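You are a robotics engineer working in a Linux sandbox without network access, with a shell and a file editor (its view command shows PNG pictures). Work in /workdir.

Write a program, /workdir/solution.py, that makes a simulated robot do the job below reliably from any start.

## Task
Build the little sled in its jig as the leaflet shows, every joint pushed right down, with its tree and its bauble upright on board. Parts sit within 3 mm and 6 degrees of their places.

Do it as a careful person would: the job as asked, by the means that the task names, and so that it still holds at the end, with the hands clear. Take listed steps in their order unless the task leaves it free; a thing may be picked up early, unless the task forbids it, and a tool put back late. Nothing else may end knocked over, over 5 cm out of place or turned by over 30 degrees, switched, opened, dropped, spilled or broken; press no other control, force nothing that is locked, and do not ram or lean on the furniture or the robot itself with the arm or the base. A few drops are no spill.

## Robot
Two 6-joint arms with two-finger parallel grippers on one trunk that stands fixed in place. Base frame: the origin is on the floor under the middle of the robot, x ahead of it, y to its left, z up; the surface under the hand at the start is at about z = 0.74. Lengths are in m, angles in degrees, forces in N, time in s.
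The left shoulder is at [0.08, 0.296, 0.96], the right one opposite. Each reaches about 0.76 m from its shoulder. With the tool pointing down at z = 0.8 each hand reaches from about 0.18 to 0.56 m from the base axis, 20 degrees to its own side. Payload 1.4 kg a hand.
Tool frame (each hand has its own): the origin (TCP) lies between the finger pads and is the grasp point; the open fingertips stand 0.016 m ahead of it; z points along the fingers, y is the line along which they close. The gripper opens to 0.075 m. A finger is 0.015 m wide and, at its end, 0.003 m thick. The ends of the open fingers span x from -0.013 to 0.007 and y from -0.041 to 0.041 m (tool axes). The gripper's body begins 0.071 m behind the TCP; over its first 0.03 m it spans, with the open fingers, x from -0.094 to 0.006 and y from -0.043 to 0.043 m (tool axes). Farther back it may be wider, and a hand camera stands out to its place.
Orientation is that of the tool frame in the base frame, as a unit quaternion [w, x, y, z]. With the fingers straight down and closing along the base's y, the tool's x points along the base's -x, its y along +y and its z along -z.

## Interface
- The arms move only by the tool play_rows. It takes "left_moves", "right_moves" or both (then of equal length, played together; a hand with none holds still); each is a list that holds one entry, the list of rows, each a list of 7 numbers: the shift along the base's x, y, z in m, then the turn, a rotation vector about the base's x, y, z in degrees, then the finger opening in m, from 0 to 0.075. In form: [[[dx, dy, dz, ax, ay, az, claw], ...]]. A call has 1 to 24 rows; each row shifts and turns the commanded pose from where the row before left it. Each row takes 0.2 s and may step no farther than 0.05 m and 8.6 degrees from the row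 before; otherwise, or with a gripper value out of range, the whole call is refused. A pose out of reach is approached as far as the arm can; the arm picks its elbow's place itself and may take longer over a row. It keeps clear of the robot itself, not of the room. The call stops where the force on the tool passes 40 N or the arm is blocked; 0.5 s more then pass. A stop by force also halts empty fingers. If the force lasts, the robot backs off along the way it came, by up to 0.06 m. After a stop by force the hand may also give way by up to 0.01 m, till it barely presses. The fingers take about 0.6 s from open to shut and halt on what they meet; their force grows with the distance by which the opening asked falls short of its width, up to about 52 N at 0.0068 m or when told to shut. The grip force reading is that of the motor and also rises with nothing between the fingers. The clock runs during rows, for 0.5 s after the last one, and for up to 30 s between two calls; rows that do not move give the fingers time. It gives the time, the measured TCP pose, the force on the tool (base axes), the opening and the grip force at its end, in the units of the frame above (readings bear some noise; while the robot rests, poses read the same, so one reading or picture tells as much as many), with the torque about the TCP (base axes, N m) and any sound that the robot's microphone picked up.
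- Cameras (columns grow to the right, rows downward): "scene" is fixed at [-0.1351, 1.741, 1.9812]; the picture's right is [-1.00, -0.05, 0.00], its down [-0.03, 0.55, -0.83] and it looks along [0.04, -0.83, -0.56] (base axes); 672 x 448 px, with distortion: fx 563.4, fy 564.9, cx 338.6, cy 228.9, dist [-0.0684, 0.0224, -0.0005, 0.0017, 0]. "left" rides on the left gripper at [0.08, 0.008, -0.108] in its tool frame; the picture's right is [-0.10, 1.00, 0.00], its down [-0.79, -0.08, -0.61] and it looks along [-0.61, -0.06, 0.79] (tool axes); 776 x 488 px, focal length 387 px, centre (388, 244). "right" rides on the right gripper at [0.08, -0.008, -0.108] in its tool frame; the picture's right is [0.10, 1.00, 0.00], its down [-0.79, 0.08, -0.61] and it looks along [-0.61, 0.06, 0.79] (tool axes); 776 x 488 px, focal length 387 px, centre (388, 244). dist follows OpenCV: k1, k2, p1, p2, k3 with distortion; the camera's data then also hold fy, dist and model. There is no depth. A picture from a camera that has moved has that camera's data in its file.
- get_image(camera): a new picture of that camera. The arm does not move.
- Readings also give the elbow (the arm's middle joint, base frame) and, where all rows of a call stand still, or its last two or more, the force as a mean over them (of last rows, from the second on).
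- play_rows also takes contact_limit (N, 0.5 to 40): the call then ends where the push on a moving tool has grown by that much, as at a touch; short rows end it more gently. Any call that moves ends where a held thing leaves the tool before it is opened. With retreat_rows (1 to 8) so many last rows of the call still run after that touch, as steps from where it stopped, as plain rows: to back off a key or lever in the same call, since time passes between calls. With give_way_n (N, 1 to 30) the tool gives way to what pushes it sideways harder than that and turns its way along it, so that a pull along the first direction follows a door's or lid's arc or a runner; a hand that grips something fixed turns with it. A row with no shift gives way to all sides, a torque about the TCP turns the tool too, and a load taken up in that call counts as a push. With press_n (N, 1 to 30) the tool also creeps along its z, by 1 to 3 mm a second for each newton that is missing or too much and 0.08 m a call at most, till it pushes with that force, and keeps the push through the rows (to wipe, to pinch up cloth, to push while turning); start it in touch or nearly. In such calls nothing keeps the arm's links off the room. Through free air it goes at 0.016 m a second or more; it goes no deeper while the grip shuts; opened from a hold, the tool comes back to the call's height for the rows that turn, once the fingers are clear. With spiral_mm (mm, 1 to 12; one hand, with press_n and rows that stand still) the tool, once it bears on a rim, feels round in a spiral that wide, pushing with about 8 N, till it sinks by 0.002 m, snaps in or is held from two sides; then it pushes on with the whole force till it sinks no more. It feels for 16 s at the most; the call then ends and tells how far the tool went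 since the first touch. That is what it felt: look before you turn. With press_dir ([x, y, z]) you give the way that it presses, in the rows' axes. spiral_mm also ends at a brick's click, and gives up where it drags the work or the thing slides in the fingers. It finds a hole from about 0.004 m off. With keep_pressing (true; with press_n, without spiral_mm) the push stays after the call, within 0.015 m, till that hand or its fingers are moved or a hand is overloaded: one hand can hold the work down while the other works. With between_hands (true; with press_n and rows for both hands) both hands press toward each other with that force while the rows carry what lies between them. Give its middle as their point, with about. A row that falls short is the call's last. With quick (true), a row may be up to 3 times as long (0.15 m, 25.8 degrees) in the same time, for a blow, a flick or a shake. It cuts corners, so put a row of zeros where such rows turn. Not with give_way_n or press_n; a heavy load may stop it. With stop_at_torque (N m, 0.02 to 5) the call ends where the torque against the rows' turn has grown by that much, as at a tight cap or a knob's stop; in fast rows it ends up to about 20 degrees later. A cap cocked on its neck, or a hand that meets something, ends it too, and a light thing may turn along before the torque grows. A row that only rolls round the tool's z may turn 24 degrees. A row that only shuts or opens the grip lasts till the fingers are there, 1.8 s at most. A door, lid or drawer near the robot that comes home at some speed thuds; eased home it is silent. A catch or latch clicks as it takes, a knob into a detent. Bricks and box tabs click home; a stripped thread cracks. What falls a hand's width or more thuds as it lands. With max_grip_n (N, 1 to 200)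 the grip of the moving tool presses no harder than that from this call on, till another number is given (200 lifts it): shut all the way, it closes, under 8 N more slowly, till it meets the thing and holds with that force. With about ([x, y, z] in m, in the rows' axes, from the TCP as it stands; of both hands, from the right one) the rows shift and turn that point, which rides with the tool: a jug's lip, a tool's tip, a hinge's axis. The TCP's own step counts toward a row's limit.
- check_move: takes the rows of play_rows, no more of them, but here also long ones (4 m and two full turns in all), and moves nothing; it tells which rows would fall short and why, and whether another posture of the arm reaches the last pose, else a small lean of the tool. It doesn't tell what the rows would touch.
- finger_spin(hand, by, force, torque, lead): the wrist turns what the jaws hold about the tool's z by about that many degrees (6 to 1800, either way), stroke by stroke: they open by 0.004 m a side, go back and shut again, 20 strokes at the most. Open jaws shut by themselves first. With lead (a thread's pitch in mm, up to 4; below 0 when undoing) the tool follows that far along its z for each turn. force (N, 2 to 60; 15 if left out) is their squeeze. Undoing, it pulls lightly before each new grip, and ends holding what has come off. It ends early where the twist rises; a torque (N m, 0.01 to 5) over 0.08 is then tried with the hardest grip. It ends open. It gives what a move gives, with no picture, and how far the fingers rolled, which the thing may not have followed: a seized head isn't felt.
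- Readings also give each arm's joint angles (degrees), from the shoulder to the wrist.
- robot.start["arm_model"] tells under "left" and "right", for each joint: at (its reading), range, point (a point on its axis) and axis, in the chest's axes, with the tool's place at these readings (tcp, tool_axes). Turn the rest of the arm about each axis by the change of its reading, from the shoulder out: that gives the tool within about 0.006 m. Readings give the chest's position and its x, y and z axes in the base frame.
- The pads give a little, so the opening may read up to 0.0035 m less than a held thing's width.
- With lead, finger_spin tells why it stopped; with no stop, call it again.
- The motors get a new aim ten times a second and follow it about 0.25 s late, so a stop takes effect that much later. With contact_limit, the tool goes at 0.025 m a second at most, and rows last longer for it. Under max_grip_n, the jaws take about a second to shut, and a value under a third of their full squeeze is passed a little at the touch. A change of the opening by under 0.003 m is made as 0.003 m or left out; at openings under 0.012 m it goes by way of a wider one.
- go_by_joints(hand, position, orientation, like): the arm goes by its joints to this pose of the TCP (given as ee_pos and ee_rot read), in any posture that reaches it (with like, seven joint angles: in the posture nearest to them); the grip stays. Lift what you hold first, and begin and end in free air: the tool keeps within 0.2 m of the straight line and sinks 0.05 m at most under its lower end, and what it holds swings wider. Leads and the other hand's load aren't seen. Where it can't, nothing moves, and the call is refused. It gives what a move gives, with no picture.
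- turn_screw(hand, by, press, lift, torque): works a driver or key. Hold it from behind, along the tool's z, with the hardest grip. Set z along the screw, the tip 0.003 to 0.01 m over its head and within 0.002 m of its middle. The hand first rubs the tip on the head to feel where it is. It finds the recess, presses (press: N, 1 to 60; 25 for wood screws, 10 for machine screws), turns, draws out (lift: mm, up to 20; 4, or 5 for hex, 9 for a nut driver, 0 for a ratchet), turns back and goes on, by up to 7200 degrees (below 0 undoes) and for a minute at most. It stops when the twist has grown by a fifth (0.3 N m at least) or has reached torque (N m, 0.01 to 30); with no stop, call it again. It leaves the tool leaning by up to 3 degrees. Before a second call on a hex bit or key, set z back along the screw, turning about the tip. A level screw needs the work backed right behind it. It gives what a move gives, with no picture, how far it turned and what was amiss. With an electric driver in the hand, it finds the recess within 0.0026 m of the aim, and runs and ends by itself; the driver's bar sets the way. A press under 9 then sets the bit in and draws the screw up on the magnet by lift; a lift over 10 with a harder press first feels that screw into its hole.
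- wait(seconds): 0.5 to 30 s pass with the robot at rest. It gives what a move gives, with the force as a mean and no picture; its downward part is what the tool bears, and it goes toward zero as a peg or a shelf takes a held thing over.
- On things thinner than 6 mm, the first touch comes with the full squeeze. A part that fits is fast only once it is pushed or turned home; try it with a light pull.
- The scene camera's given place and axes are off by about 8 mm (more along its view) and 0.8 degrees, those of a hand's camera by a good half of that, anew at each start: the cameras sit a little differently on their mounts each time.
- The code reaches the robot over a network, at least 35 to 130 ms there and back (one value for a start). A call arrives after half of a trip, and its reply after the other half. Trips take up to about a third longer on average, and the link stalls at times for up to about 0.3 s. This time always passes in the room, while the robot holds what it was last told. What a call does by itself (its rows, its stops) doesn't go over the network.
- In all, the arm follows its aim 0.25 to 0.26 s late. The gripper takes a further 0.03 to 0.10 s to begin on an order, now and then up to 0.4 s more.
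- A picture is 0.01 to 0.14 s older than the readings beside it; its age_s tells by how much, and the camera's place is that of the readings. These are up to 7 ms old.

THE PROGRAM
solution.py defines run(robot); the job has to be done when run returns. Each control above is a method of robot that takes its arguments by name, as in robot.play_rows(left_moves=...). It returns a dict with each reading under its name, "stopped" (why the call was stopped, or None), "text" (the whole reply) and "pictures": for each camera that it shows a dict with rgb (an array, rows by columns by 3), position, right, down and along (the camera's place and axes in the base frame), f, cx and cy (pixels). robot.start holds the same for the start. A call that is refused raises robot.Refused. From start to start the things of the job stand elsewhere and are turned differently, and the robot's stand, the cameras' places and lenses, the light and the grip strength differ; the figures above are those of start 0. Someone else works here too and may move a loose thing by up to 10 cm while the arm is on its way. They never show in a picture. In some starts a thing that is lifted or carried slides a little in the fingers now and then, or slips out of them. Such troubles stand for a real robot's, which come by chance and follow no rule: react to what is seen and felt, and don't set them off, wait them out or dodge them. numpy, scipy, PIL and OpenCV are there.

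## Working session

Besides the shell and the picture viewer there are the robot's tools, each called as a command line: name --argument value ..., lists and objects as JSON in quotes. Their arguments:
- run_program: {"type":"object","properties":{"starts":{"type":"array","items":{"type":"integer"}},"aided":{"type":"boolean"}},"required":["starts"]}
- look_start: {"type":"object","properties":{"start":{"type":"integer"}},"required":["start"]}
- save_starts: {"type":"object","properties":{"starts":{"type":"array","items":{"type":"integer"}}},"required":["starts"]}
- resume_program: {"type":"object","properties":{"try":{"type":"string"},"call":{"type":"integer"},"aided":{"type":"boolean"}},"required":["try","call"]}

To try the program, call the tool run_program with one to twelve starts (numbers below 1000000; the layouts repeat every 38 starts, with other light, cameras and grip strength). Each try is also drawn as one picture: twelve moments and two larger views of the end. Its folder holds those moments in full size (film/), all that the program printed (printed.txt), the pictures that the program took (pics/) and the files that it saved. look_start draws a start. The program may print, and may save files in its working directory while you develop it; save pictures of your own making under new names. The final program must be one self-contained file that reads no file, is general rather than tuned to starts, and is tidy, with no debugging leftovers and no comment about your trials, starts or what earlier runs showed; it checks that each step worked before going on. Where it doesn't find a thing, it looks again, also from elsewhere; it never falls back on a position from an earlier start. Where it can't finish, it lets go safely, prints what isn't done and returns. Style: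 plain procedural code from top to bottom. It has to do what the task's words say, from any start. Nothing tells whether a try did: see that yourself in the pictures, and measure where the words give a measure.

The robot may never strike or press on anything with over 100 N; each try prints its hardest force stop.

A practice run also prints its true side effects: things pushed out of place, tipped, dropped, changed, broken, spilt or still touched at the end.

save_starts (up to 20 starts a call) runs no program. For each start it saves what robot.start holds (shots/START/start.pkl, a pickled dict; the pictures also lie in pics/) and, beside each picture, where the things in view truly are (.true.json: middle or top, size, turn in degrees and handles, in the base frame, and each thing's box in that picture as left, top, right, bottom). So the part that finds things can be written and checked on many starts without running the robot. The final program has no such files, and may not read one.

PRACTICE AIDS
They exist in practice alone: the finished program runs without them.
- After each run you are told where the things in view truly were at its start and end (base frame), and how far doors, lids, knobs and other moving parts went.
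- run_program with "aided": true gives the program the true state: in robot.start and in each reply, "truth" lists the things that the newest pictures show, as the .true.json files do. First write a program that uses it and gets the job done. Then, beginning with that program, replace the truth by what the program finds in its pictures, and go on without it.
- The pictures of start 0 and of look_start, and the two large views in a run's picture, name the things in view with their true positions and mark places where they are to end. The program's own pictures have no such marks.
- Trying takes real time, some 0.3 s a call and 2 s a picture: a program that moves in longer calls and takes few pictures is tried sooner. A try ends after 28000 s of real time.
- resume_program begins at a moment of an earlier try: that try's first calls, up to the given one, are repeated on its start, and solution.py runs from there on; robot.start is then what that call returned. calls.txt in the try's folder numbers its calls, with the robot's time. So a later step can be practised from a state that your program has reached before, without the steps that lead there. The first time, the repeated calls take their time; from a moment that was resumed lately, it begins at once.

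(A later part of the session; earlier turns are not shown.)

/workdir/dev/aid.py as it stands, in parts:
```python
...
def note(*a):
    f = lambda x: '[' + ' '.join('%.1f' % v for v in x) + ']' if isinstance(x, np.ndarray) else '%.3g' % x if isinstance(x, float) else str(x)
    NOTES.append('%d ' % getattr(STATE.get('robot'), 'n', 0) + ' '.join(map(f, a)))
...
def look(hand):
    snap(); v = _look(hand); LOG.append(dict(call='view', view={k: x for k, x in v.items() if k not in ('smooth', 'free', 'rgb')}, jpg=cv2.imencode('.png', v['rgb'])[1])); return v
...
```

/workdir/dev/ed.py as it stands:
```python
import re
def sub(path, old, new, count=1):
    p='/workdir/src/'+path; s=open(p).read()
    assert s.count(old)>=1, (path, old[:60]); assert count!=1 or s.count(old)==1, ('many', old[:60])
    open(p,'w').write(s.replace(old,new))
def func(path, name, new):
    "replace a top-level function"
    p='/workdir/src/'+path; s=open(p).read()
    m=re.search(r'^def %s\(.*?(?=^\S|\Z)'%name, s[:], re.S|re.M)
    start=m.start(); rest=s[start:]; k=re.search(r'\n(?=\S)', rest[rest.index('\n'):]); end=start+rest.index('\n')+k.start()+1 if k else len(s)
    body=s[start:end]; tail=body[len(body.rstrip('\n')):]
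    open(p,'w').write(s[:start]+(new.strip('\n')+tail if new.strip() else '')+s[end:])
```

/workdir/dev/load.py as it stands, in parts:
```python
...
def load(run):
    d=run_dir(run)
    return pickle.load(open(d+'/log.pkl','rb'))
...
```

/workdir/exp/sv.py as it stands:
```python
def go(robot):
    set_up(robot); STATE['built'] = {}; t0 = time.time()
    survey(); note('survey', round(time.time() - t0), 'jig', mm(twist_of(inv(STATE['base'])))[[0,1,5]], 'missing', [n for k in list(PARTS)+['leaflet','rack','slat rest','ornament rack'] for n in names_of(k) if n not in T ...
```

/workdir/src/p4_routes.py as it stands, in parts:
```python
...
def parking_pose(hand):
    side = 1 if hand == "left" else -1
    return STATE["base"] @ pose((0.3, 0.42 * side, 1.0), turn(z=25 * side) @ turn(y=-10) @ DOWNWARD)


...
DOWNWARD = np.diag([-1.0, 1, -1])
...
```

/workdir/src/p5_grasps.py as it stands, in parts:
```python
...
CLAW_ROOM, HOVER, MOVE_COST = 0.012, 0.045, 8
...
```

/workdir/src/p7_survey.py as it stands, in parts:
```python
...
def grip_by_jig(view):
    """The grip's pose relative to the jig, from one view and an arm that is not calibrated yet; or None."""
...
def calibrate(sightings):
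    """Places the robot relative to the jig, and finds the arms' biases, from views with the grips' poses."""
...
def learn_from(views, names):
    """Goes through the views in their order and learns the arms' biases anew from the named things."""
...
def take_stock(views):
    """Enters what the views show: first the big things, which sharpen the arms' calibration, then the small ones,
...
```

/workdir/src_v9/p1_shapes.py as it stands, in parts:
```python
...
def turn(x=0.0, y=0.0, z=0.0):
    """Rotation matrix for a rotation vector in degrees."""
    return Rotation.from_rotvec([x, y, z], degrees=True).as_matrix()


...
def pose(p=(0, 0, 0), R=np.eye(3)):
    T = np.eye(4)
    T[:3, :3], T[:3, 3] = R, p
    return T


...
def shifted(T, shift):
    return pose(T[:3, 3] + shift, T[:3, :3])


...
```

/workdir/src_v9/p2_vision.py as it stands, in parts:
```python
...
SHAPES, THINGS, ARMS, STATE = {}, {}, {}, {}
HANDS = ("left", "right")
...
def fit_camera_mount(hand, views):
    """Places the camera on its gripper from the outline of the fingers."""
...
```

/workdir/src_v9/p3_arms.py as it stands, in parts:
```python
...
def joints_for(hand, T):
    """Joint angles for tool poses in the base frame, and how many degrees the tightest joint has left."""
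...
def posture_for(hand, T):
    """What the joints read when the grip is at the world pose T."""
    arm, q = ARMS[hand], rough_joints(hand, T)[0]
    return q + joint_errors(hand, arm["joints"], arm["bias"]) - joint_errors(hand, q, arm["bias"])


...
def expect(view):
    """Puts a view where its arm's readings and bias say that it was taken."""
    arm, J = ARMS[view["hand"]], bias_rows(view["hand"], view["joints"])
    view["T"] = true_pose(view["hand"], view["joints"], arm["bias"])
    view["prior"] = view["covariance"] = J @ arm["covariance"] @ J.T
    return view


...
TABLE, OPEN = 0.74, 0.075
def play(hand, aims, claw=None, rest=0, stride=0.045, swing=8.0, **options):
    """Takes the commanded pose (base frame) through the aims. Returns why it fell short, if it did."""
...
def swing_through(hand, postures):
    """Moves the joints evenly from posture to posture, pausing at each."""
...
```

```bash
cd /workdir && cat > /tmp/e2.py <<'E'
exec(open('/workdir/dev/ed.py').read())
F='p7_survey.py'
func(F,'watch_from','''
def tour(hand, farther):
    """Views of the table from the hand's side, the second time from farther back and out."""
    side, views = 1 if hand == "left" else -1, []
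    for x, y, z, yaw, pitch in ((0.31, 0.38, 0.24, -15, -5), (0.4, 0.38, 0.25, -25, 5), (0.47, 0.33, 0.24, 0, 22),
                                (0.45, 0.1, 0.24, -10, 22), (0.38, 0.11, 0.25, 0, 5), (0.31, 0.12, 0.24, 0, -6)):
        T = pose((x, y * side, TABLE + z), turn(z=yaw * side) @ turn(y=-pitch) @ DOWNWARD)
        T = shifted(T, (-0.02, 0.08 * side, 0)) @ pose(R=turn(z=20 * side) @ turn(y=-8)) if farther else T
        swing_through(hand, [posture_for(hand, STATE["base"] @ T)])
        views.append(look(hand))
    swing_through(hand, [posture_for(hand, parking_pose(hand))])
    return views
''')
func(F,'survey','''
def survey():
    """Looks over the table with both hands, calibrates them on the jig and enters what is there.
    Returns whether the jig was found."""
    views = [look(hand) for hand in HANDS]
    for hand in HANDS:
        play(hand, [], claw=CLAW_ROOM, rest=1)
        swing_through(hand, [posture_for(hand, parking_pose(hand))])
    for farther in (False, True):
        for hand in HANDS:
            views += tour(hand, farther)
            fit_camera_mount(hand, [view for view in views if view["hand"] == hand][::2])
        sightings = [(view, grip_by_jig(expect(view))) for view in views]
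        sightings = [(view, T) for view, T in sightings if T is not None]
        note("sightings", [view["hand"][0] for view, _ in sightings])
        if len(sightings) > (not farther):
            calibrate(sightings)
            learn_from(views, ["jig"])
            take_stock(views)
            STATE["views"] = views
            return True
    return False
''')
E
python3 /tmp/e2.py; python3 build.py dev/aid.py exp/sv.py; cat > /tmp/t.py <<'E'
exec(open('/workdir/dev/load.py').read())
for far in (0,1):
  for hand,side in (('left',1),('right',-1)):
    o=[]
    for x, y, z, yaw, pitch in ((0.31, 0.38, 0.24, -15, -5), (0.4, 0.38, 0.25, -25, 5), (0.47, 0.33, 0.24, 0, 22),(0.45, 0.1, 0.24, -10, 22), (0.38, 0.11, 0.25, 0, 5), (0.31, 0.12, 0.24, 0, -6)):
        T = pose((x, y * side, TABLE + z), turn(z=yaw * side) @ turn(y=-pitch) @ DOWNWARD)
        T = shifted(T, (-0.02, 0.08 * side, 0)) @ pose(R=turn(z=20 * side) @ turn(y=-8)) if far else T
        o.append((round(float(joints_for(hand,T)[1])),T[:3,2].round(2).tolist()))
    print(far,hand,o)
E
python3 /tmp/t.py
```

```text
2262 lines
undefined: []
unused: 
0 left [(8, [-0.08, 0.02, -1.0]), (10, [0.08, -0.04, -1.0]), (31, [0.37, 0.0, -0.93]), (27, [0.37, -0.07, -0.93]), (7, [0.09, 0.0, -1.0]), (5, [-0.1, 0.0, -0.99])]
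0 right [(8, [-0.08, -0.02, -1.0]), (10, [0.08, 0.04, -1.0]), (31, [0.37, 0.0, -0.93]), (27, [0.37, 0.07, -0.93]), (7, [0.09, 0.0, -1.0]), (5, [-0.1, 0.0, -0.99])]
1 left [(12, [0.03, -0.06, -1.0]), (13, [0.18, -0.13, -0.98]), (41, [0.49, -0.05, -0.87]), (44, [0.48, -0.13, -0.87]), (22, [0.22, -0.05, -0.98]), (15, [0.03, -0.05, -1.0])]
1 right [(12, [0.03, 0.06, -1.0]), (13, [0.18, 0.13, -0.98]), (41, [0.49, 0.05, -0.87]), (44, [0.48, 0.13, -0.87]), (22, [0.22, 0.05, -0.98]), (15, [0.03, 0.05, -1.0])]
```

run_program --starts '[77,80,82,83,85,88,89,90,91,92,93,94]' --aided true

```text
start 77: the program ran to its end; ended at 38 s after 32 calls; force stops 0; side effects: none; picture: runs/050_start77/film.png
truly, at the start (base frame, m): sled runner middle [0.353, 0.245, 0.778], turned -85.0 degrees; sled runner middle [0.357, 0.201, 0.778], turned -85.0 degrees; cross bearer middle [0.539, 0.221, 0.756], turned -65.0 degrees; cross bearer middle [0.23, 0.1, 0.756], turned 26.0 degrees; backrest middle [0.421, 0.334, 0.784], turned -85.0 degrees; narrow slat middle [0.31, -0.069, 0.756], turned -76.0 degrees; narrow slat middle [0.339, -0.185, 0.756], turned -76.0 degrees; wide slat middle [0.325, -0.127, 0.756], turned -76.0 degrees; tow bar middle [0.575, -0.181, 0.748], turned -63.0 degrees; small bauble middle [0.587, -0.064, 0.772], turned 120.0 degrees; mini yarn tree middle [0.476, -0.264, 0.75], turned 160.0 degrees; slat rest middle [0.325, -0.127, 0.746], turned -76.0 degrees; slotted rack middle [0.36, 0.286, 0.745], turned -85.0 degrees; ornament rack middle [0.477, -0.136, 0.748], turned -91.0 degrees; green mailer left inner wall middle [0.325, -0.376, 0.741], turned to -0.0 degrees (shut 90.0, open 0.0); green mailer left wall top middle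 [0.325, -0.41, 0.741], turned to -0.0 degrees (shut 90.0, open 0.0)
truly, at the end (base frame, m): sled runner middle [0.353, 0.245, 0.778], turned -85.0 degrees; sled runner middle [0.357, 0.201, 0.778], turned -85.0 degrees; cross bearer middle [0.539, 0.221, 0.756], turned -65.0 degrees; cross bearer middle [0.23, 0.1, 0.756], turned 26.0 degrees; backrest middle [0.421, 0.334, 0.784], turned -85.0 degrees; narrow slat middle [0.31, -0.069, 0.756], turned -76.0 degrees; narrow slat middle [0.339, -0.185, 0.756], turned -76.0 degrees; wide slat middle [0.325, -0.127, 0.756], turned -76.0 degrees; tow bar middle [0.575, -0.181, 0.748], turned -63.0 degrees; small bauble middle [0.587, -0.064, 0.772], turned 120.0 degrees; mini yarn tree middle [0.476, -0.264, 0.75], turned 160.0 degrees; green mailer left wall top middle [0.325, -0.41, 0.741], turned to -0.0 degrees (shut 90.0, open 0.0); green mailer left outer wall middle [0.325, -0.445, 0.741], turned to -0.0 degrees (shut 90.0, open 0.0); green mailer left inner wall middle [0.325, -0.376, 0.741], turned to -0.0 degrees (shut 90.0, open 0.0); green mailer left front ear middle [0.255, -0.463, 0.741], turned to -0.0 degrees (shut 90.0, open 0.0); green mailer left back ear middle [0.395, -0.463, 0.741], turned to 0.0 degrees (shut 90.0, open 0.0)
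truly, parts that move: green mailer left inner wall turns from 90 (shut) to 0 (open) degrees: -0 at the start, -0 to -0 on the way, -0 at the end; green mailer left wall top turns from 90 (shut) to 0 (open) degrees: -0 at the start, -0 to -0 on the way, -0 at the end; green mailer left outer wall turns from 90 (shut) to 0 (open) degrees: -0 at the start, -0 to -0 on the way, -0 at the end; green mailer left front ear turns from 90 (shut) to 0 (open) degrees: -0 at the start, -0 to -0 on the way, -0 at the end; green mailer left back ear turns from 90 (shut) to 0 (open) degrees: 0 at the start, 0 to 0 on the way, 0 at the end; green mailer left lid wing turns from 90 (shut) to 0 (open) degrees: 0 at the start, 0 to 0 on the way, 0 at the end

start 80: the simulator could not run this start; take another

start 82: the simulator could not run this start; take another

start 83: the simulator could not run this start; take another

start 85: the program ran to its end; ended at 38 s after 32 calls; force stops 0; side effects: none; picture: runs/050_start85/film.png
truly, at the start (base frame, m): sled runner middle [0.408, 0.253, 0.778], turned -94.0 degrees; sled runner middle [0.405, 0.208, 0.778], turned -94.0 degrees; cross bearer middle [0.293, 0.106, 0.756], turned 84.0 degrees; cross bearer middle [0.465, 0.166, 0.756], turned -178.0 degrees; backrest middle [0.488, 0.331, 0.784], turned -94.0 degrees; narrow slat middle [0.359, -0.034, 0.756], turned -86.0 degrees; narrow slat middle [0.369, -0.154, 0.756], turned -86.0 degrees; wide slat middle [0.364, -0.094, 0.756], turned -86.0 degrees; tow bar middle [0.532, -0.008, 0.748], turned -8.0 degrees; small bauble middle [0.574, -0.261, 0.758], turned -132.0 degrees; mini yarn tree middle [0.433, -0.272, 0.777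], turned 157.0 degrees; green mailer left front ear middle [0.305, -0.463, 0.741], turned to -0.0 degrees (shut 90.0, open 0.0); green mailer left outer wall middle [0.375, -0.445, 0.741], turned to -0.0 degrees (shut 90.0, open 0.0); green mailer left wall top middle [0.375, -0.41, 0.741], turned to -0.0 degrees (shut 90.0, open 0.0); green mailer middle [0.375, -0.58, 0.741], turned -90.0 degrees; green mailer front wall middle [0.303, -0.58, 0.741], turned to -0.0 degrees (shut 90.0, open 0.0)
truly, at the end (base frame, m): sled runner middle [0.408, 0.253, 0.778], turned -94.0 degrees; sled runner middle [0.405, 0.208, 0.778], turned -94.0 degrees; cross bearer middle [0.293, 0.106, 0.756], turned 84.0 degrees; cross bearer middle [0.465, 0.166, 0.756], turned -178.0 degrees; backrest middle [0.488, 0.331, 0.784], turned -94.0 degrees; narrow slat middle [0.359, -0.034, 0.756], turned -86.0 degrees; narrow slat middle [0.369, -0.154, 0.756], turned -86.0 degrees; wide slat middle [0.364, -0.094, 0.756], turned -86.0 degrees; tow bar middle [0.532, -0.008, 0.748], turned -8.0 degrees; small bauble middle [0.574, -0.261, 0.758], turned -132.0 degrees; mini yarn tree middle [0.433, -0.272, 0.777], turned 157.0 degrees; green mailer left front ear middle [0.305, -0.463, 0.741], turned to -0.0 degrees (shut 90.0, open 0.0); green mailer left wall top middle [0.375, -0.41, 0.741], turned to -0.0 degrees (shut 90.0, open 0.0); green mailer left outer wall middle [0.375, -0.445, 0.741], turned to -0.0 degrees (shut 90.0, open 0.0); green mailer left inner wall middle [0.375, -0.376, 0.741], turned to -0.0 degrees (shut 90.0, open 0.0); clear dome middle [0.387, 0.58, 0.777], turned -90.0 degrees
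truly, parts that move: green mailer left front ear turns from 90 (shut) to 0 (open) degrees: -0 at the start, -0 to -0 on the way, -0 at the end; green mailer left outer wall turns from 90 (shut) to 0 (open) degrees: -0 at the start, -0 to -0 on the way, -0 at the end; green mailer left wall top turns from 90 (shut) to 0 (open) degrees: -0 at the start, -0 to -0 on the way, -0 at the end; green mailer front wall turns from 90 (shut) to 0 (open) degrees: -0 at the start, -0 to -0 on the way, -0 at the end; green mailer left inner wall turns from 90 (shut) to 0 (open) degrees: -0 at the start, -0 to -0 on the way, -0 at the end; green mailer left back ear turns from 90 (shut) to 0 (open) degrees: 0 at the start, 0 to 0 on the way, 0 at the end; green mailer left lid wing turns from 90 (shut) to 0 (open) degrees: 0 at the start, 0 to 0 on the way, 0 at the end

start 88: the program ran to its end; ended at 37 s after 32 calls; force stops 0; side effects: none; picture: runs/050_start88/film.png
truly, at the start (base frame, m): sled runner middle [0.487, 0.234, 0.778], turned -100.0 degrees; sled runner middle [0.48, 0.19, 0.778], turned -100.0 degrees; cross bearer middle [0.39, 0.419, 0.756], turned 179.0 degrees; cross bearer middle [0.497, 0.316, 0.76], turned -100.0 degrees; backrest middle [0.575, 0.302, 0.784], turned -100.0 degrees; narrow slat middle [0.383, -0.096, 0.756], turned -73.0 degrees; narrow slat middle [0.418, -0.211, 0.756], turned -73.0 degrees; wide slat middle [0.4, -0.154, 0.756], turned -73.0 degrees; tow bar middle [0.674, 0.069, 0.748], turned 68.0 degrees; small bauble middle [0.648, -0.066, 0.772], turned -44.0 degrees; mini yarn tree middle [0.656, -0.212, 0.777], turned 154.0 degrees; green mailer left front ear middle [0.355, -0.463,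 0.741], turned to -0.0 degrees (shut 90.0, open 0.0); green mailer left wall top middle [0.425, -0.41, 0.741], turned to -0.0 degrees (shut 90.0, open 0.0); green mailer left outer wall middle [0.425, -0.445, 0.741], turned to -0.0 degrees (shut 90.0, open 0.0); green mailer left inner wall middle [0.425, -0.376, 0.741], turned to -0.0 degrees (shut 90.0, open 0.0); green mailer front wall middle [0.353, -0.58, 0.741], turned to -0.0 degrees (shut 90.0, open 0.0)
truly, at the end (base frame, m): sled runner middle [0.487, 0.234, 0.778], turned -100.0 degrees; sled runner middle [0.48, 0.19, 0.778], turned -100.0 degrees; cross bearer middle [0.39, 0.419, 0.756], turned 179.0 degrees; cross bearer middle [0.497, 0.316, 0.76], turned -100.0 degrees; backrest middle [0.575, 0.302, 0.784], turned -100.0 degrees; narrow slat middle [0.383, -0.096, 0.756], turned -73.0 degrees; narrow slat middle [0.418, -0.211, 0.756], turned -73.0 degrees; wide slat middle [0.4, -0.154, 0.756], turned -73.0 degrees; tow bar middle [0.674, 0.069, 0.748], turned 68.0 degrees; small bauble middle [0.648, -0.066, 0.772], turned -44.0 degrees; mini yarn tree middle [0.656, -0.212, 0.777], turned 154.0 degrees; green mailer left front ear middle [0.355, -0.463, 0.741], turned to -0.0 degrees (shut 90.0, open 0.0); green mailer left wall top middle [0.425, -0.41, 0.741], turned to -0.0 degrees (shut 90.0, open 0.0); green mailer left outer wall middle [0.425, -0.445, 0.741], turned to -0.0 degrees (shut 90.0, open 0.0); green mailer left inner wall middle [0.425, -0.376, 0.741], turned to -0.0 degrees (shut 90.0, open 0.0); clear dome middle [0.437, 0.58, 0.777], turned -90.0 degrees
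truly, parts that move: green mailer left front ear turns from 90 (shut) to 0 (open) degrees: -0 at the start, -0 to -0 on the way, -0 at the end; green mailer left wall top turns from 90 (shut) to 0 (open) degrees: -0 at the start, -0 to -0 on the way, -0 at the end; green mailer left outer wall turns from 90 (shut) to 0 (open) degrees: -0 at the start, -0 to -0 on the way, -0 at the end; green mailer left inner wall turns from 90 (shut) to 0 (open) degrees: -0 at the start, -0 to -0 on the way, -0 at the end; green mailer front wall turns from 90 (shut) to 0 (open) degrees: -0 at the start, -0 to -0 on the way, -0 at the end; green mailer left back ear turns from 90 (shut) to 0 (open) degrees: 0 at the start, 0 to 0 on the way, 0 at the end; green mailer left lid wing turns from 90 (shut) to 0 (open) degrees: 0 at the start, 0 to 0 on the way, 0 at the end

start 89: the program ran to its end; ended at 39 s after 32 calls; force stops 0; side effects: none; picture: runs/050_start89/film.png
truly, at the start (base frame, m): sled runner middle [0.399, 0.272, 0.778], turned -91.0 degrees; sled runner middle [0.398, 0.227, 0.778], turned -91.0 degrees; cross bearer middle [0.458, 0.447, 0.756], turned 3.0 degrees; cross bearer middle [0.396, 0.354, 0.76], turned -91.0 degrees; backrest middle [0.476, 0.352, 0.784], turned -91.0 degrees; narrow slat middle [0.316, -0.009, 0.756], turned -96.0 degrees; narrow slat middle [0.303, -0.128, 0.756], turned -96.0 degrees; wide slat middle [0.309, -0.068, 0.756], turned -96.0 degrees; tow bar middle [0.563, -0.131, 0.748], turned 77.0 degrees; small bauble middle [0.602, -0.009, 0.758], turned -1.0 degrees; mini yarn tree middle [0.492, -0.185, 0.777], turned -161.0 degrees; green mailer left outer wall middle [0.325, -0.395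, 0.741], turned to -0.0 degrees (shut 90.0, open 0.0); green mailer left front ear middle [0.255, -0.413, 0.741], turned to -0.0 degrees (shut 90.0, open 0.0); green mailer left wall top middle [0.325, -0.36, 0.741], turned to -0.0 degrees (shut 90.0, open 0.0); green mailer left inner wall middle [0.325, -0.326, 0.741], turned to -0.0 degrees (shut 90.0, open 0.0); green mailer left back ear middle [0.395, -0.413, 0.741], turned to 0.0 degrees (shut 90.0, open 0.0)
truly, at the end (base frame, m): sled runner middle [0.399, 0.272, 0.778], turned -91.0 degrees; sled runner middle [0.398, 0.227, 0.778], turned -91.0 degrees; cross bearer middle [0.458, 0.447, 0.756], turned 3.0 degrees; cross bearer middle [0.396, 0.354, 0.76], turned -91.0 degrees; backrest middle [0.476, 0.352, 0.784], turned -91.0 degrees; narrow slat middle [0.316, -0.009, 0.756], turned -96.0 degrees; narrow slat middle [0.303, -0.128, 0.756], turned -96.0 degrees; wide slat middle [0.309, -0.068, 0.756], turned -96.0 degrees; tow bar middle [0.563, -0.131, 0.748], turned 77.0 degrees; small bauble middle [0.602, -0.009, 0.758], turned -1.0 degrees; mini yarn tree middle [0.492, -0.185, 0.777], turned -161.0 degrees; green mailer left outer wall middle [0.325, -0.395, 0.741], turned to -0.0 degrees (shut 90.0, open 0.0); green mailer left front ear middle [0.255, -0.413, 0.741], turned to -0.0 degrees (shut 90.0, open 0.0); green mailer left wall top middle [0.325, -0.36, 0.741], turned to -0.0 degrees (shut 90.0, open 0.0); green mailer left inner wall middle [0.325, -0.326, 0.741], turned to -0.0 degrees (shut 90.0, open 0.0); green mailer left back ear middle [0.395, -0.413, 0.741], turned to 0.0 degrees (shut 90.0, open 0.0)
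truly, parts that move: green mailer left outer wall turns from 90 (shut) to 0 (open) degrees: -0 at the start, -0 to -0 on the way, -0 at the end; green mailer left front ear turns from 90 (shut) to 0 (open) degrees: -0 at the start, -0 to -0 on the way, -0 at the end; green mailer left wall top turns from 90 (shut) to 0 (open) degrees: -0 at the start, -0 to -0 on the way, -0 at the end; green mailer left inner wall turns from 90 (shut) to 0 (open) degrees: -0 at the start, -0 to -0 on the way, -0 at the end; green mailer left back ear turns from 90 (shut) to 0 (open) degrees: 0 at the start, 0 to 0 on the way, 0 at the end; green mailer left lid wing turns from 90 (shut) to 0 (open) degrees: 0 at the start, 0 to 0 on the way, 0 at the end; green mailer tuck flap turns from 90 (shut) to 0 (open) degrees: -0 at the start, -0 to -0 on the way, -0 at the end

start 90: the program did not end by itself; ended at 40 s after 32 calls; force stops 0; side effects: none; picture: runs/050_start90/film.png
truly, at the start (base frame, m): sled runner middle [0.555, 0.232, 0.778], turned -87.0 degrees; sled runner middle [0.557, 0.187, 0.778], turned -87.0 degrees; cross bearer middle [0.365, 0.303, 0.756], turned 104.0 degrees; cross bearer middle [0.39, 0.111, 0.756], turned -158.0 degrees; backrest middle [0.626, 0.318, 0.784], turned -87.0 degrees; narrow slat middle [0.425, -0.08, 0.756], turned -86.0 degrees; narrow slat middle [0.434, -0.2, 0.756], turned -86.0 degrees; wide slat middle [0.429, -0.14, 0.756], turned -86.0 degrees; tow bar middle [0.691, -0.187, 0.748], turned 94.0 degrees; small bauble middle [0.623, 0.002, 0.786], turned 16.0 degrees; mini yarn tree middle [0.517, -0.267, 0.777], turned -15.0 degrees; green mailer left front ear middle [0.405, -0.463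, 0.741], turned to -0.0 degrees (shut 90.0, open 0.0); green mailer front wall middle [0.403, -0.58, 0.741], turned to -0.0 degrees (shut 90.0, open 0.0); green mailer left outer wall middle [0.475, -0.445, 0.741], turned to -0.0 degrees (shut 90.0, open 0.0); green mailer left wall top middle [0.475, -0.41, 0.741], turned to -0.0 degrees (shut 90.0, open 0.0); green mailer left inner wall middle [0.475, -0.376, 0.741], turned to -0.0 degrees (shut 90.0, open 0.0)
truly, at the end (base frame, m): sled runner middle [0.555, 0.232, 0.778], turned -87.0 degrees; sled runner middle [0.557, 0.187, 0.778], turned -87.0 degrees; cross bearer middle [0.365, 0.303, 0.756], turned 104.0 degrees; cross bearer middle [0.39, 0.111, 0.756], turned -158.0 degrees; backrest middle [0.626, 0.318, 0.784], turned -87.0 degrees; narrow slat middle [0.425, -0.08, 0.756], turned -86.0 degrees; narrow slat middle [0.434, -0.2, 0.756], turned -86.0 degrees; wide slat middle [0.429, -0.14, 0.756], turned -86.0 degrees; tow bar middle [0.691, -0.187, 0.748], turned 94.0 degrees; small bauble middle [0.623, 0.002, 0.786], turned 16.0 degrees; mini yarn tree middle [0.517, -0.267, 0.777], turned -15.0 degrees; green mailer left front ear middle [0.405, -0.463, 0.741], turned to -0.0 degrees (shut 90.0, open 0.0); green mailer left wall top middle [0.475, -0.41, 0.741], turned to -0.0 degrees (shut 90.0, open 0.0); green mailer left outer wall middle [0.475, -0.445, 0.741], turned to -0.0 degrees (shut 90.0, open 0.0); green mailer left inner wall middle [0.475, -0.376, 0.741], turned to -0.0 degrees (shut 90.0, open 0.0); green mailer front wall middle [0.403, -0.58, 0.741], turned to -0.0 degrees (shut 90.0, open 0.0)
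truly, parts that move: green mailer left front ear turns from 90 (shut) to 0 (open) degrees: -0 at the start, -0 to -0 on the way, -0 at the end; green mailer front wall turns from 90 (shut) to 0 (open) degrees: -0 at the start, -0 to -0 on the way, -0 at the end; green mailer left outer wall turns from 90 (shut) to 0 (open) degrees: -0 at the start, -0 to -0 on the way, -0 at the end; green mailer left wall top turns from 90 (shut) to 0 (open) degrees: -0 at the start, -0 to -0 on the way, -0 at the end; green mailer left inner wall turns from 90 (shut) to 0 (open) degrees: -0 at the start, -0 to -0 on the way, -0 at the end; green mailer left back ear turns from 90 (shut) to 0 (open) degrees: 0 at the start, 0 to 0 on the way, 0 at the end

start 91: the program ran to its end; ended at 41 s after 32 calls; force stops 0; side effects: none; picture: runs/050_start91/film.png
truly, at the start (base frame, m): sled runner middle [0.453, 0.227, 0.778], turned -89.0 degrees; sled runner middle [0.453, 0.182, 0.778], turned -89.0 degrees; cross bearer middle [0.274, 0.319, 0.756], turned -101.0 degrees; cross bearer middle [0.619, 0.334, 0.756], turned -64.0 degrees; backrest middle [0.527, 0.309, 0.784], turned -89.0 degrees; narrow slat middle [0.362, -0.076, 0.756], turned -82.0 degrees; narrow slat middle [0.379, -0.195, 0.756], turned -82.0 degrees; wide slat middle [0.371, -0.135, 0.756], turned -82.0 degrees; tow bar middle [0.628, -0.251, 0.748], turned 50.0 degrees; small bauble middle [0.612, -0.097, 0.772], turned -132.0 degrees; mini yarn tree middle [0.411, -0.273, 0.777], turned 3.0 degrees; clear dome middle [0.387, 0.58, 0.777], turned -90.0 degrees; slat rest middle [0.371, -0.135, 0.746], turned -82.0 degrees; name board middle [0.537, 0.54, 0.763], turned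 -90.0 degrees; slotted block middle [0.537, 0.54, 0.747], turned -90.0 degrees; big bauble cap middle [0.527, 0.625, 0.756], turned -90.0 degrees
truly, at the end (base frame, m): sled runner middle [0.453, 0.227, 0.778], turned -89.0 degrees; sled runner middle [0.453, 0.182, 0.778], turned -89.0 degrees; cross bearer middle [0.274, 0.319, 0.756], turned -101.0 degrees; cross bearer middle [0.619, 0.334, 0.756], turned -64.0 degrees; backrest middle [0.527, 0.309, 0.784], turned -89.0 degrees; narrow slat middle [0.362, -0.076, 0.756], turned -82.0 degrees; narrow slat middle [0.379, -0.195, 0.756], turned -82.0 degrees; wide slat middle [0.371, -0.135, 0.756], turned -82.0 degrees; tow bar middle [0.628, -0.251, 0.748], turned 50.0 degrees; small bauble middle [0.612, -0.097, 0.772], turned -132.0 degrees; mini yarn tree middle [0.411, -0.273, 0.777], turned 3.0 degrees; green mailer left front ear middle [0.305, -0.463, 0.741], turned to -0.0 degrees (shut 90.0, open 0.0); green mailer left wall top middle [0.375, -0.41, 0.741], turned to -0.0 degrees (shut 90.0, open 0.0); green mailer left outer wall middle [0.375, -0.445, 0.741], turned to -0.0 degrees (shut 90.0, open 0.0); green mailer left inner wall middle [0.375, -0.376, 0.741], turned to -0.0 degrees (shut 90.0, open 0.0); clear dome middle [0.387, 0.58, 0.777], turned -90.0 degrees
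truly, parts that move: green mailer left front ear turns from 90 (shut) to 0 (open) degrees: -0 at the start, -0 to -0 on the way, -0 at the end; green mailer left wall top turns from 90 (shut) to 0 (open) degrees: -0 at the start, -0 to -0 on the way, -0 at the end; green mailer left outer wall turns from 90 (shut) to 0 (open) degrees: -0 at the start, -0 to -0 on the way, -0 at the end; green mailer left inner wall turns from 90 (shut) to 0 (open) degrees: -0 at the start, -0 to -0 on the way, -0 at the end; green mailer left back ear turns from 90 (shut) to 0 (open) degrees: 0 at the start, 0 to 0 on the way, 0 at the end; green mailer left lid wing turns from 90 (shut) to 0 (open) degrees: 0 at the start, 0 to 0 on the way, 0 at the end

start 92: the simulator could not run this start; take another

start 93: the program ran to its end; ended at 38 s after 32 calls; force stops 0; side effects: none; picture: runs/050_start93/film.png
truly, at the start (base frame, m): sled runner middle [0.479, 0.243, 0.778], turned -81.0 degrees; sled runner middle [0.486, 0.198, 0.778], turned -81.0 degrees; cross bearer middle [0.299, 0.188, 0.756], turned 98.0 degrees; cross bearer middle [0.462, 0.323, 0.76], turned -81.0 degrees; backrest middle [0.541, 0.335, 0.784], turned -81.0 degrees; narrow slat middle [0.369, -0.058, 0.756], turned -100.0 degrees; narrow slat middle [0.348, -0.176, 0.756], turned -100.0 degrees; wide slat middle [0.359, -0.117, 0.756], turned -100.0 degrees; tow bar middle [0.599, 0.021, 0.748], turned -102.0 degrees; small bauble middle [0.588, -0.091, 0.772], turned 126.0 degrees; mini yarn tree middle [0.487, -0.274, 0.777], turned 76.0 degrees; green mailer left front ear middle [0.305, -0.463, 0.741], turned to -0.0 degrees (shut 90.0, open 0.0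); green mailer left outer wall middle [0.375, -0.445, 0.741], turned to -0.0 degrees (shut 90.0, open 0.0); green mailer left wall top middle [0.375, -0.41, 0.741], turned to -0.0 degrees (shut 90.0, open 0.0); green mailer left inner wall middle [0.375, -0.376, 0.741], turned to -0.0 degrees (shut 90.0, open 0.0); green mailer front wall middle [0.303, -0.58, 0.741], turned to -0.0 degrees (shut 90.0, open 0.0)
truly, at the end (base frame, m): sled runner middle [0.479, 0.243, 0.778], turned -81.0 degrees; sled runner middle [0.486, 0.198, 0.778], turned -81.0 degrees; cross bearer middle [0.299, 0.188, 0.756], turned 98.0 degrees; cross bearer middle [0.462, 0.323, 0.76], turned -81.0 degrees; backrest middle [0.541, 0.335, 0.784], turned -81.0 degrees; narrow slat middle [0.369, -0.058, 0.756], turned -100.0 degrees; narrow slat middle [0.348, -0.176, 0.756], turned -100.0 degrees; wide slat middle [0.359, -0.117, 0.756], turned -100.0 degrees; tow bar middle [0.599, 0.021, 0.748], turned -102.0 degrees; small bauble middle [0.588, -0.091, 0.772], turned 126.0 degrees; mini yarn tree middle [0.487, -0.274, 0.777], turned 76.0 degrees; green mailer left front ear middle [0.305, -0.463, 0.741], turned to -0.0 degrees (shut 90.0, open 0.0); green mailer left wall top middle [0.375, -0.41, 0.741], turned to -0.0 degrees (shut 90.0, open 0.0); green mailer left outer wall middle [0.375, -0.445, 0.741], turned to -0.0 degrees (shut 90.0, open 0.0); green mailer left inner wall middle [0.375, -0.376, 0.741], turned to -0.0 degrees (shut 90.0, open 0.0); clear dome middle [0.387, 0.58, 0.777], turned -90.0 degrees
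truly, parts that move: green mailer left front ear turns from 90 (shut) to 0 (open) degrees: -0 at the start, -0 to -0 on the way, -0 at the end; green mailer left outer wall turns from 90 (shut) to 0 (open) degrees: -0 at the start, -0 to -0 on the way, -0 at the end; green mailer left wall top turns from 90 (shut) to 0 (open) degrees: -0 at the start, -0 to -0 on the way, -0 at the end; green mailer left inner wall turns from 90 (shut) to 0 (open) degrees: -0 at the start, -0 to -0 on the way, -0 at the end; green mailer front wall turns from 90 (shut) to 0 (open) degrees: -0 at the start, -0 to -0 on the way, -0 at the end; green mailer left back ear turns from 90 (shut) to 0 (open) degrees: 0 at the start, 0 to 0 on the way, 0 at the end; green mailer left lid wing turns from 90 (shut) to 0 (open) degrees: 0 at the start, 0 to 0 on the way, 0 at the end

start 94: the simulator could not run this start; take another
```

```bash
cd /workdir; free -m; cat /sys/fs/cgroup/memory.max /sys/fs/cgroup/memory.peak 2>/dev/null; cat /sys/fs/cgroup/memory.events 2>/dev/null; ls -d runs/050*; ls -la runs/050_start90 | head; tail -5 runs/050_start90/printed.txt; df -h /workdir | tail -1; du -sh runs; for s in 77 85 88 89 91 93; do awk '{ if($2=="guess") printf "%s%s:%s ", substr($3,1,4),(NF>4?$(NF-1):""),$NF; else if ($2=="sightings") {gsub(/[^lr]/,"",$0); printf "%s ", $0} else print }' runs/050_start$s/notes.txt; done
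```

```text
               total        used        free      shared  buff/cache   available
Mem:            3984         283        3785          13          79        3701
Swap:              0           0           0
runs/050_start77
runs/050_start80
runs/050_start82
runs/050_start83
runs/050_start85
runs/050_start88
runs/050_start89
runs/050_start90
runs/050_start91
runs/050_start92
runs/050_start93
runs/050_start94
total 1448
drwxr-xr-x  4 agent agent    4096 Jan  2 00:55 .
drwxr-xr-x 83 agent agent    4096 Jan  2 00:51 ..
-rw-r--r--  1 agent agent     623 Jan  1  1970 calls.txt
drwxr-xr-x  2 agent agent    4096 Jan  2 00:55 film
-rw-r--r--  1 agent agent 1343752 Jan  1  1970 film.png
drwxr-xr-x  2 agent agent    4096 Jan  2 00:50 pics
-rw-r--r--  1 agent agent       0 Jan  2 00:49 printed.txt
-rw-r--r--  1 agent agent  113077 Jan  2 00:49 solution.py
/dev/vda        252G  9.5G   72G  12% /
7.0G	runs
lrllllrrrrr leaf:1.98 rack:1.55 ornarack:1.52 wideslat:1.34 narr1:1.33 narr2:1.32 slatrest:2.03 runn1:1.31 runn2:1.31 back:1.68 bear1:1.28 bear2:1.25 towbar:1.56 baub:1.48 tree:1.43 32 survey 998 jig [425.4 78.1 -0.4] missing []
llllllrrrrr leaf:1.73 rack:1.53 ornarack:1.52 wideslat:1.37 narr1:1.34 narr2:1.36 slatrest:2.01 runn1:1.29 runn2:1.25 back:1.62 bear1:1.07 bear2:1.02 towbar:1.49 baub:1.82 tree:1.39 32 survey 1038 jig [473.2 84.1 0.6] missing []
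lrllllrrrrr leaf:1.99 rack:1.51 ornarack:1.53 wideslat:1.31 narr1:1.41 narr2:1.4 slatrest:2.05 runn1:1.41 runn2:1.35 back:1.59 bear1:1.3 bear2:1.17 towbar:1.56 baub:1.53 tree:1.38 32 survey 969 jig [524.6 73.5 0.8] missing []
lllllrrrrr leaf:1.93 rack:1.49 ornarack:1.53 wideslat:1.35 narr1:1.41 narr2:1.36 slatrest:2.02 runn1:1.4 runn2:1.33 back:1.68 bear1:1.28 bear2:1.19 towbar:1.54 baub:1.56 tree:1.37 32 survey 952 jig [422.2 131.4 0.0] missing []
rlllllrrrrr leaf:2.08 rack:1.54 ornarack:1.5 wideslat:1.26 narr1:1.29 narr2:1.28 slatrest:2.03 runn1:1.27 runn2:1.24 back:1.64 bear1:1.26 bear2:0.832 towbar:1.49 baub:1.51 tree:1.43 bear2:1.1 32 survey 1084 jig [471.4 85.2 0.4] missing []
lllllrrrr leaf:2 rack:1.5 ornarack:1.52 wideslat:1.32 narr1:1.37 narr2:1.28 slatrest:2.02 runn1:1.27 runn2:1.27 back:1.7 bear1:1.27 bear2:1.21 towbar:1.47 baub:1.32 tree:1.42 32 survey 1022 jig [472.6 80.0 0.2] missing []
```

```bash
cd /workdir && ls && ls src dev exp && cat build.py && wc -l src/*
```

```text
build.py
dev
exp
pics
runs
shots
solution.py
src
src_v8
src_v9
start0
tab.py
tab2.py
dev:
aid.py
ba.py
ba1.pkl
ba2.pkl
ba3.pkl
cache.py
caps.pkl
core0.py
ed.py
fr.py
fr2.py
fr3.py
jig0.npy
jig10.npy
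jig13.npy
jig14.npy
jig19.npy
jig25.npy
jig3.npy
jig31.npy
jig34.npy
jig7.npy
kin.py
lay.py
lib0.py
load.py
m.py
n.py
plan.py
plan1.py
shapes0.py
t1.py
t10.py
t11.py
t12.py
t13.py
t2.py
t20.py
t21.py
t22.py
t23.py
t24.py
t3.py
t30.py
t31.py
t32.py
t33.py
t34.py
t35.py
t36.py
t37.py
t4.py
t40.py
t41.py
t42.py
t43.py
t44.py
t45.py
t46.py
t5.py
t50.py
t51.py
t52.py
t53.py
t54.py
t6.py
t60.py
t61.py
t62.py
t63.py
t64.py
t65.py
t66.py
t67.py
t68.py
t7.py
t8.py
t9.py
two.sh
util.py

exp:
brace.py
e1.py
e10.py
e11.py
e12.py
e13.py
e14.py
e15.py
e16.py
e17.py
e18.py
e19.py
e2.py
e20.py
e21.py
e22.py
e23.py
e24.py
e25.py
e26.py
e27.py
e28.py
e3.py
e4.py
e5.py
e6.py
e7.py
e8.py
e9.py
lib.py
old_nudge.py
press_old.py
res.py
sv.py

src:
p1_shapes.py
p2_vision.py
p3_arms.py
p4_routes.py
p5_grasps.py
p6_find.py
p7_survey.py
p8_hands.py
p9_job.py
import sys,glob
parts=sorted(glob.glob('/workdir/src/p*.py'))
s=''.join(open(p).read() if i==0 else '\n'+open(p).read() for i,p in enumerate(parts))
for extra in sys.argv[1:]: s+='\n'+open(extra).read()
open('/workdir/solution.py','w').write(s)
compile(s,'solution.py','exec'); print(len(s.splitlines()),'lines')

import dis,builtins,types
code=compile(s,'solution.py','exec'); used=set(); made=set(dir(builtins))
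def walk(c,top):
    for i in dis.get_instructions(c):
        if i.opname in('LOAD_GLOBAL','LOAD_NAME'): used.add(i.argval)
        if i.opname in('STORE_NAME','STORE_GLOBAL'): made.add(i.argval)
    for k in c.co_consts:
        if isinstance(k,types.CodeType): walk(k,False)
walk(code,True)
print('undefined:',sorted(used-made)); print('unused:',sorted(made-used-set(dir(builtins))) if len(sys.argv)==1 else '')
   316 src/p1_shapes.py
   251 src/p2_vision.py
   238 src/p3_arms.py
   157 src/p4_routes.py
   158 src/p5_grasps.py
   289 src/p6_find.py
   148 src/p7_survey.py
   361 src/p8_hands.py
   183 src/p9_job.py
  2101 total
```

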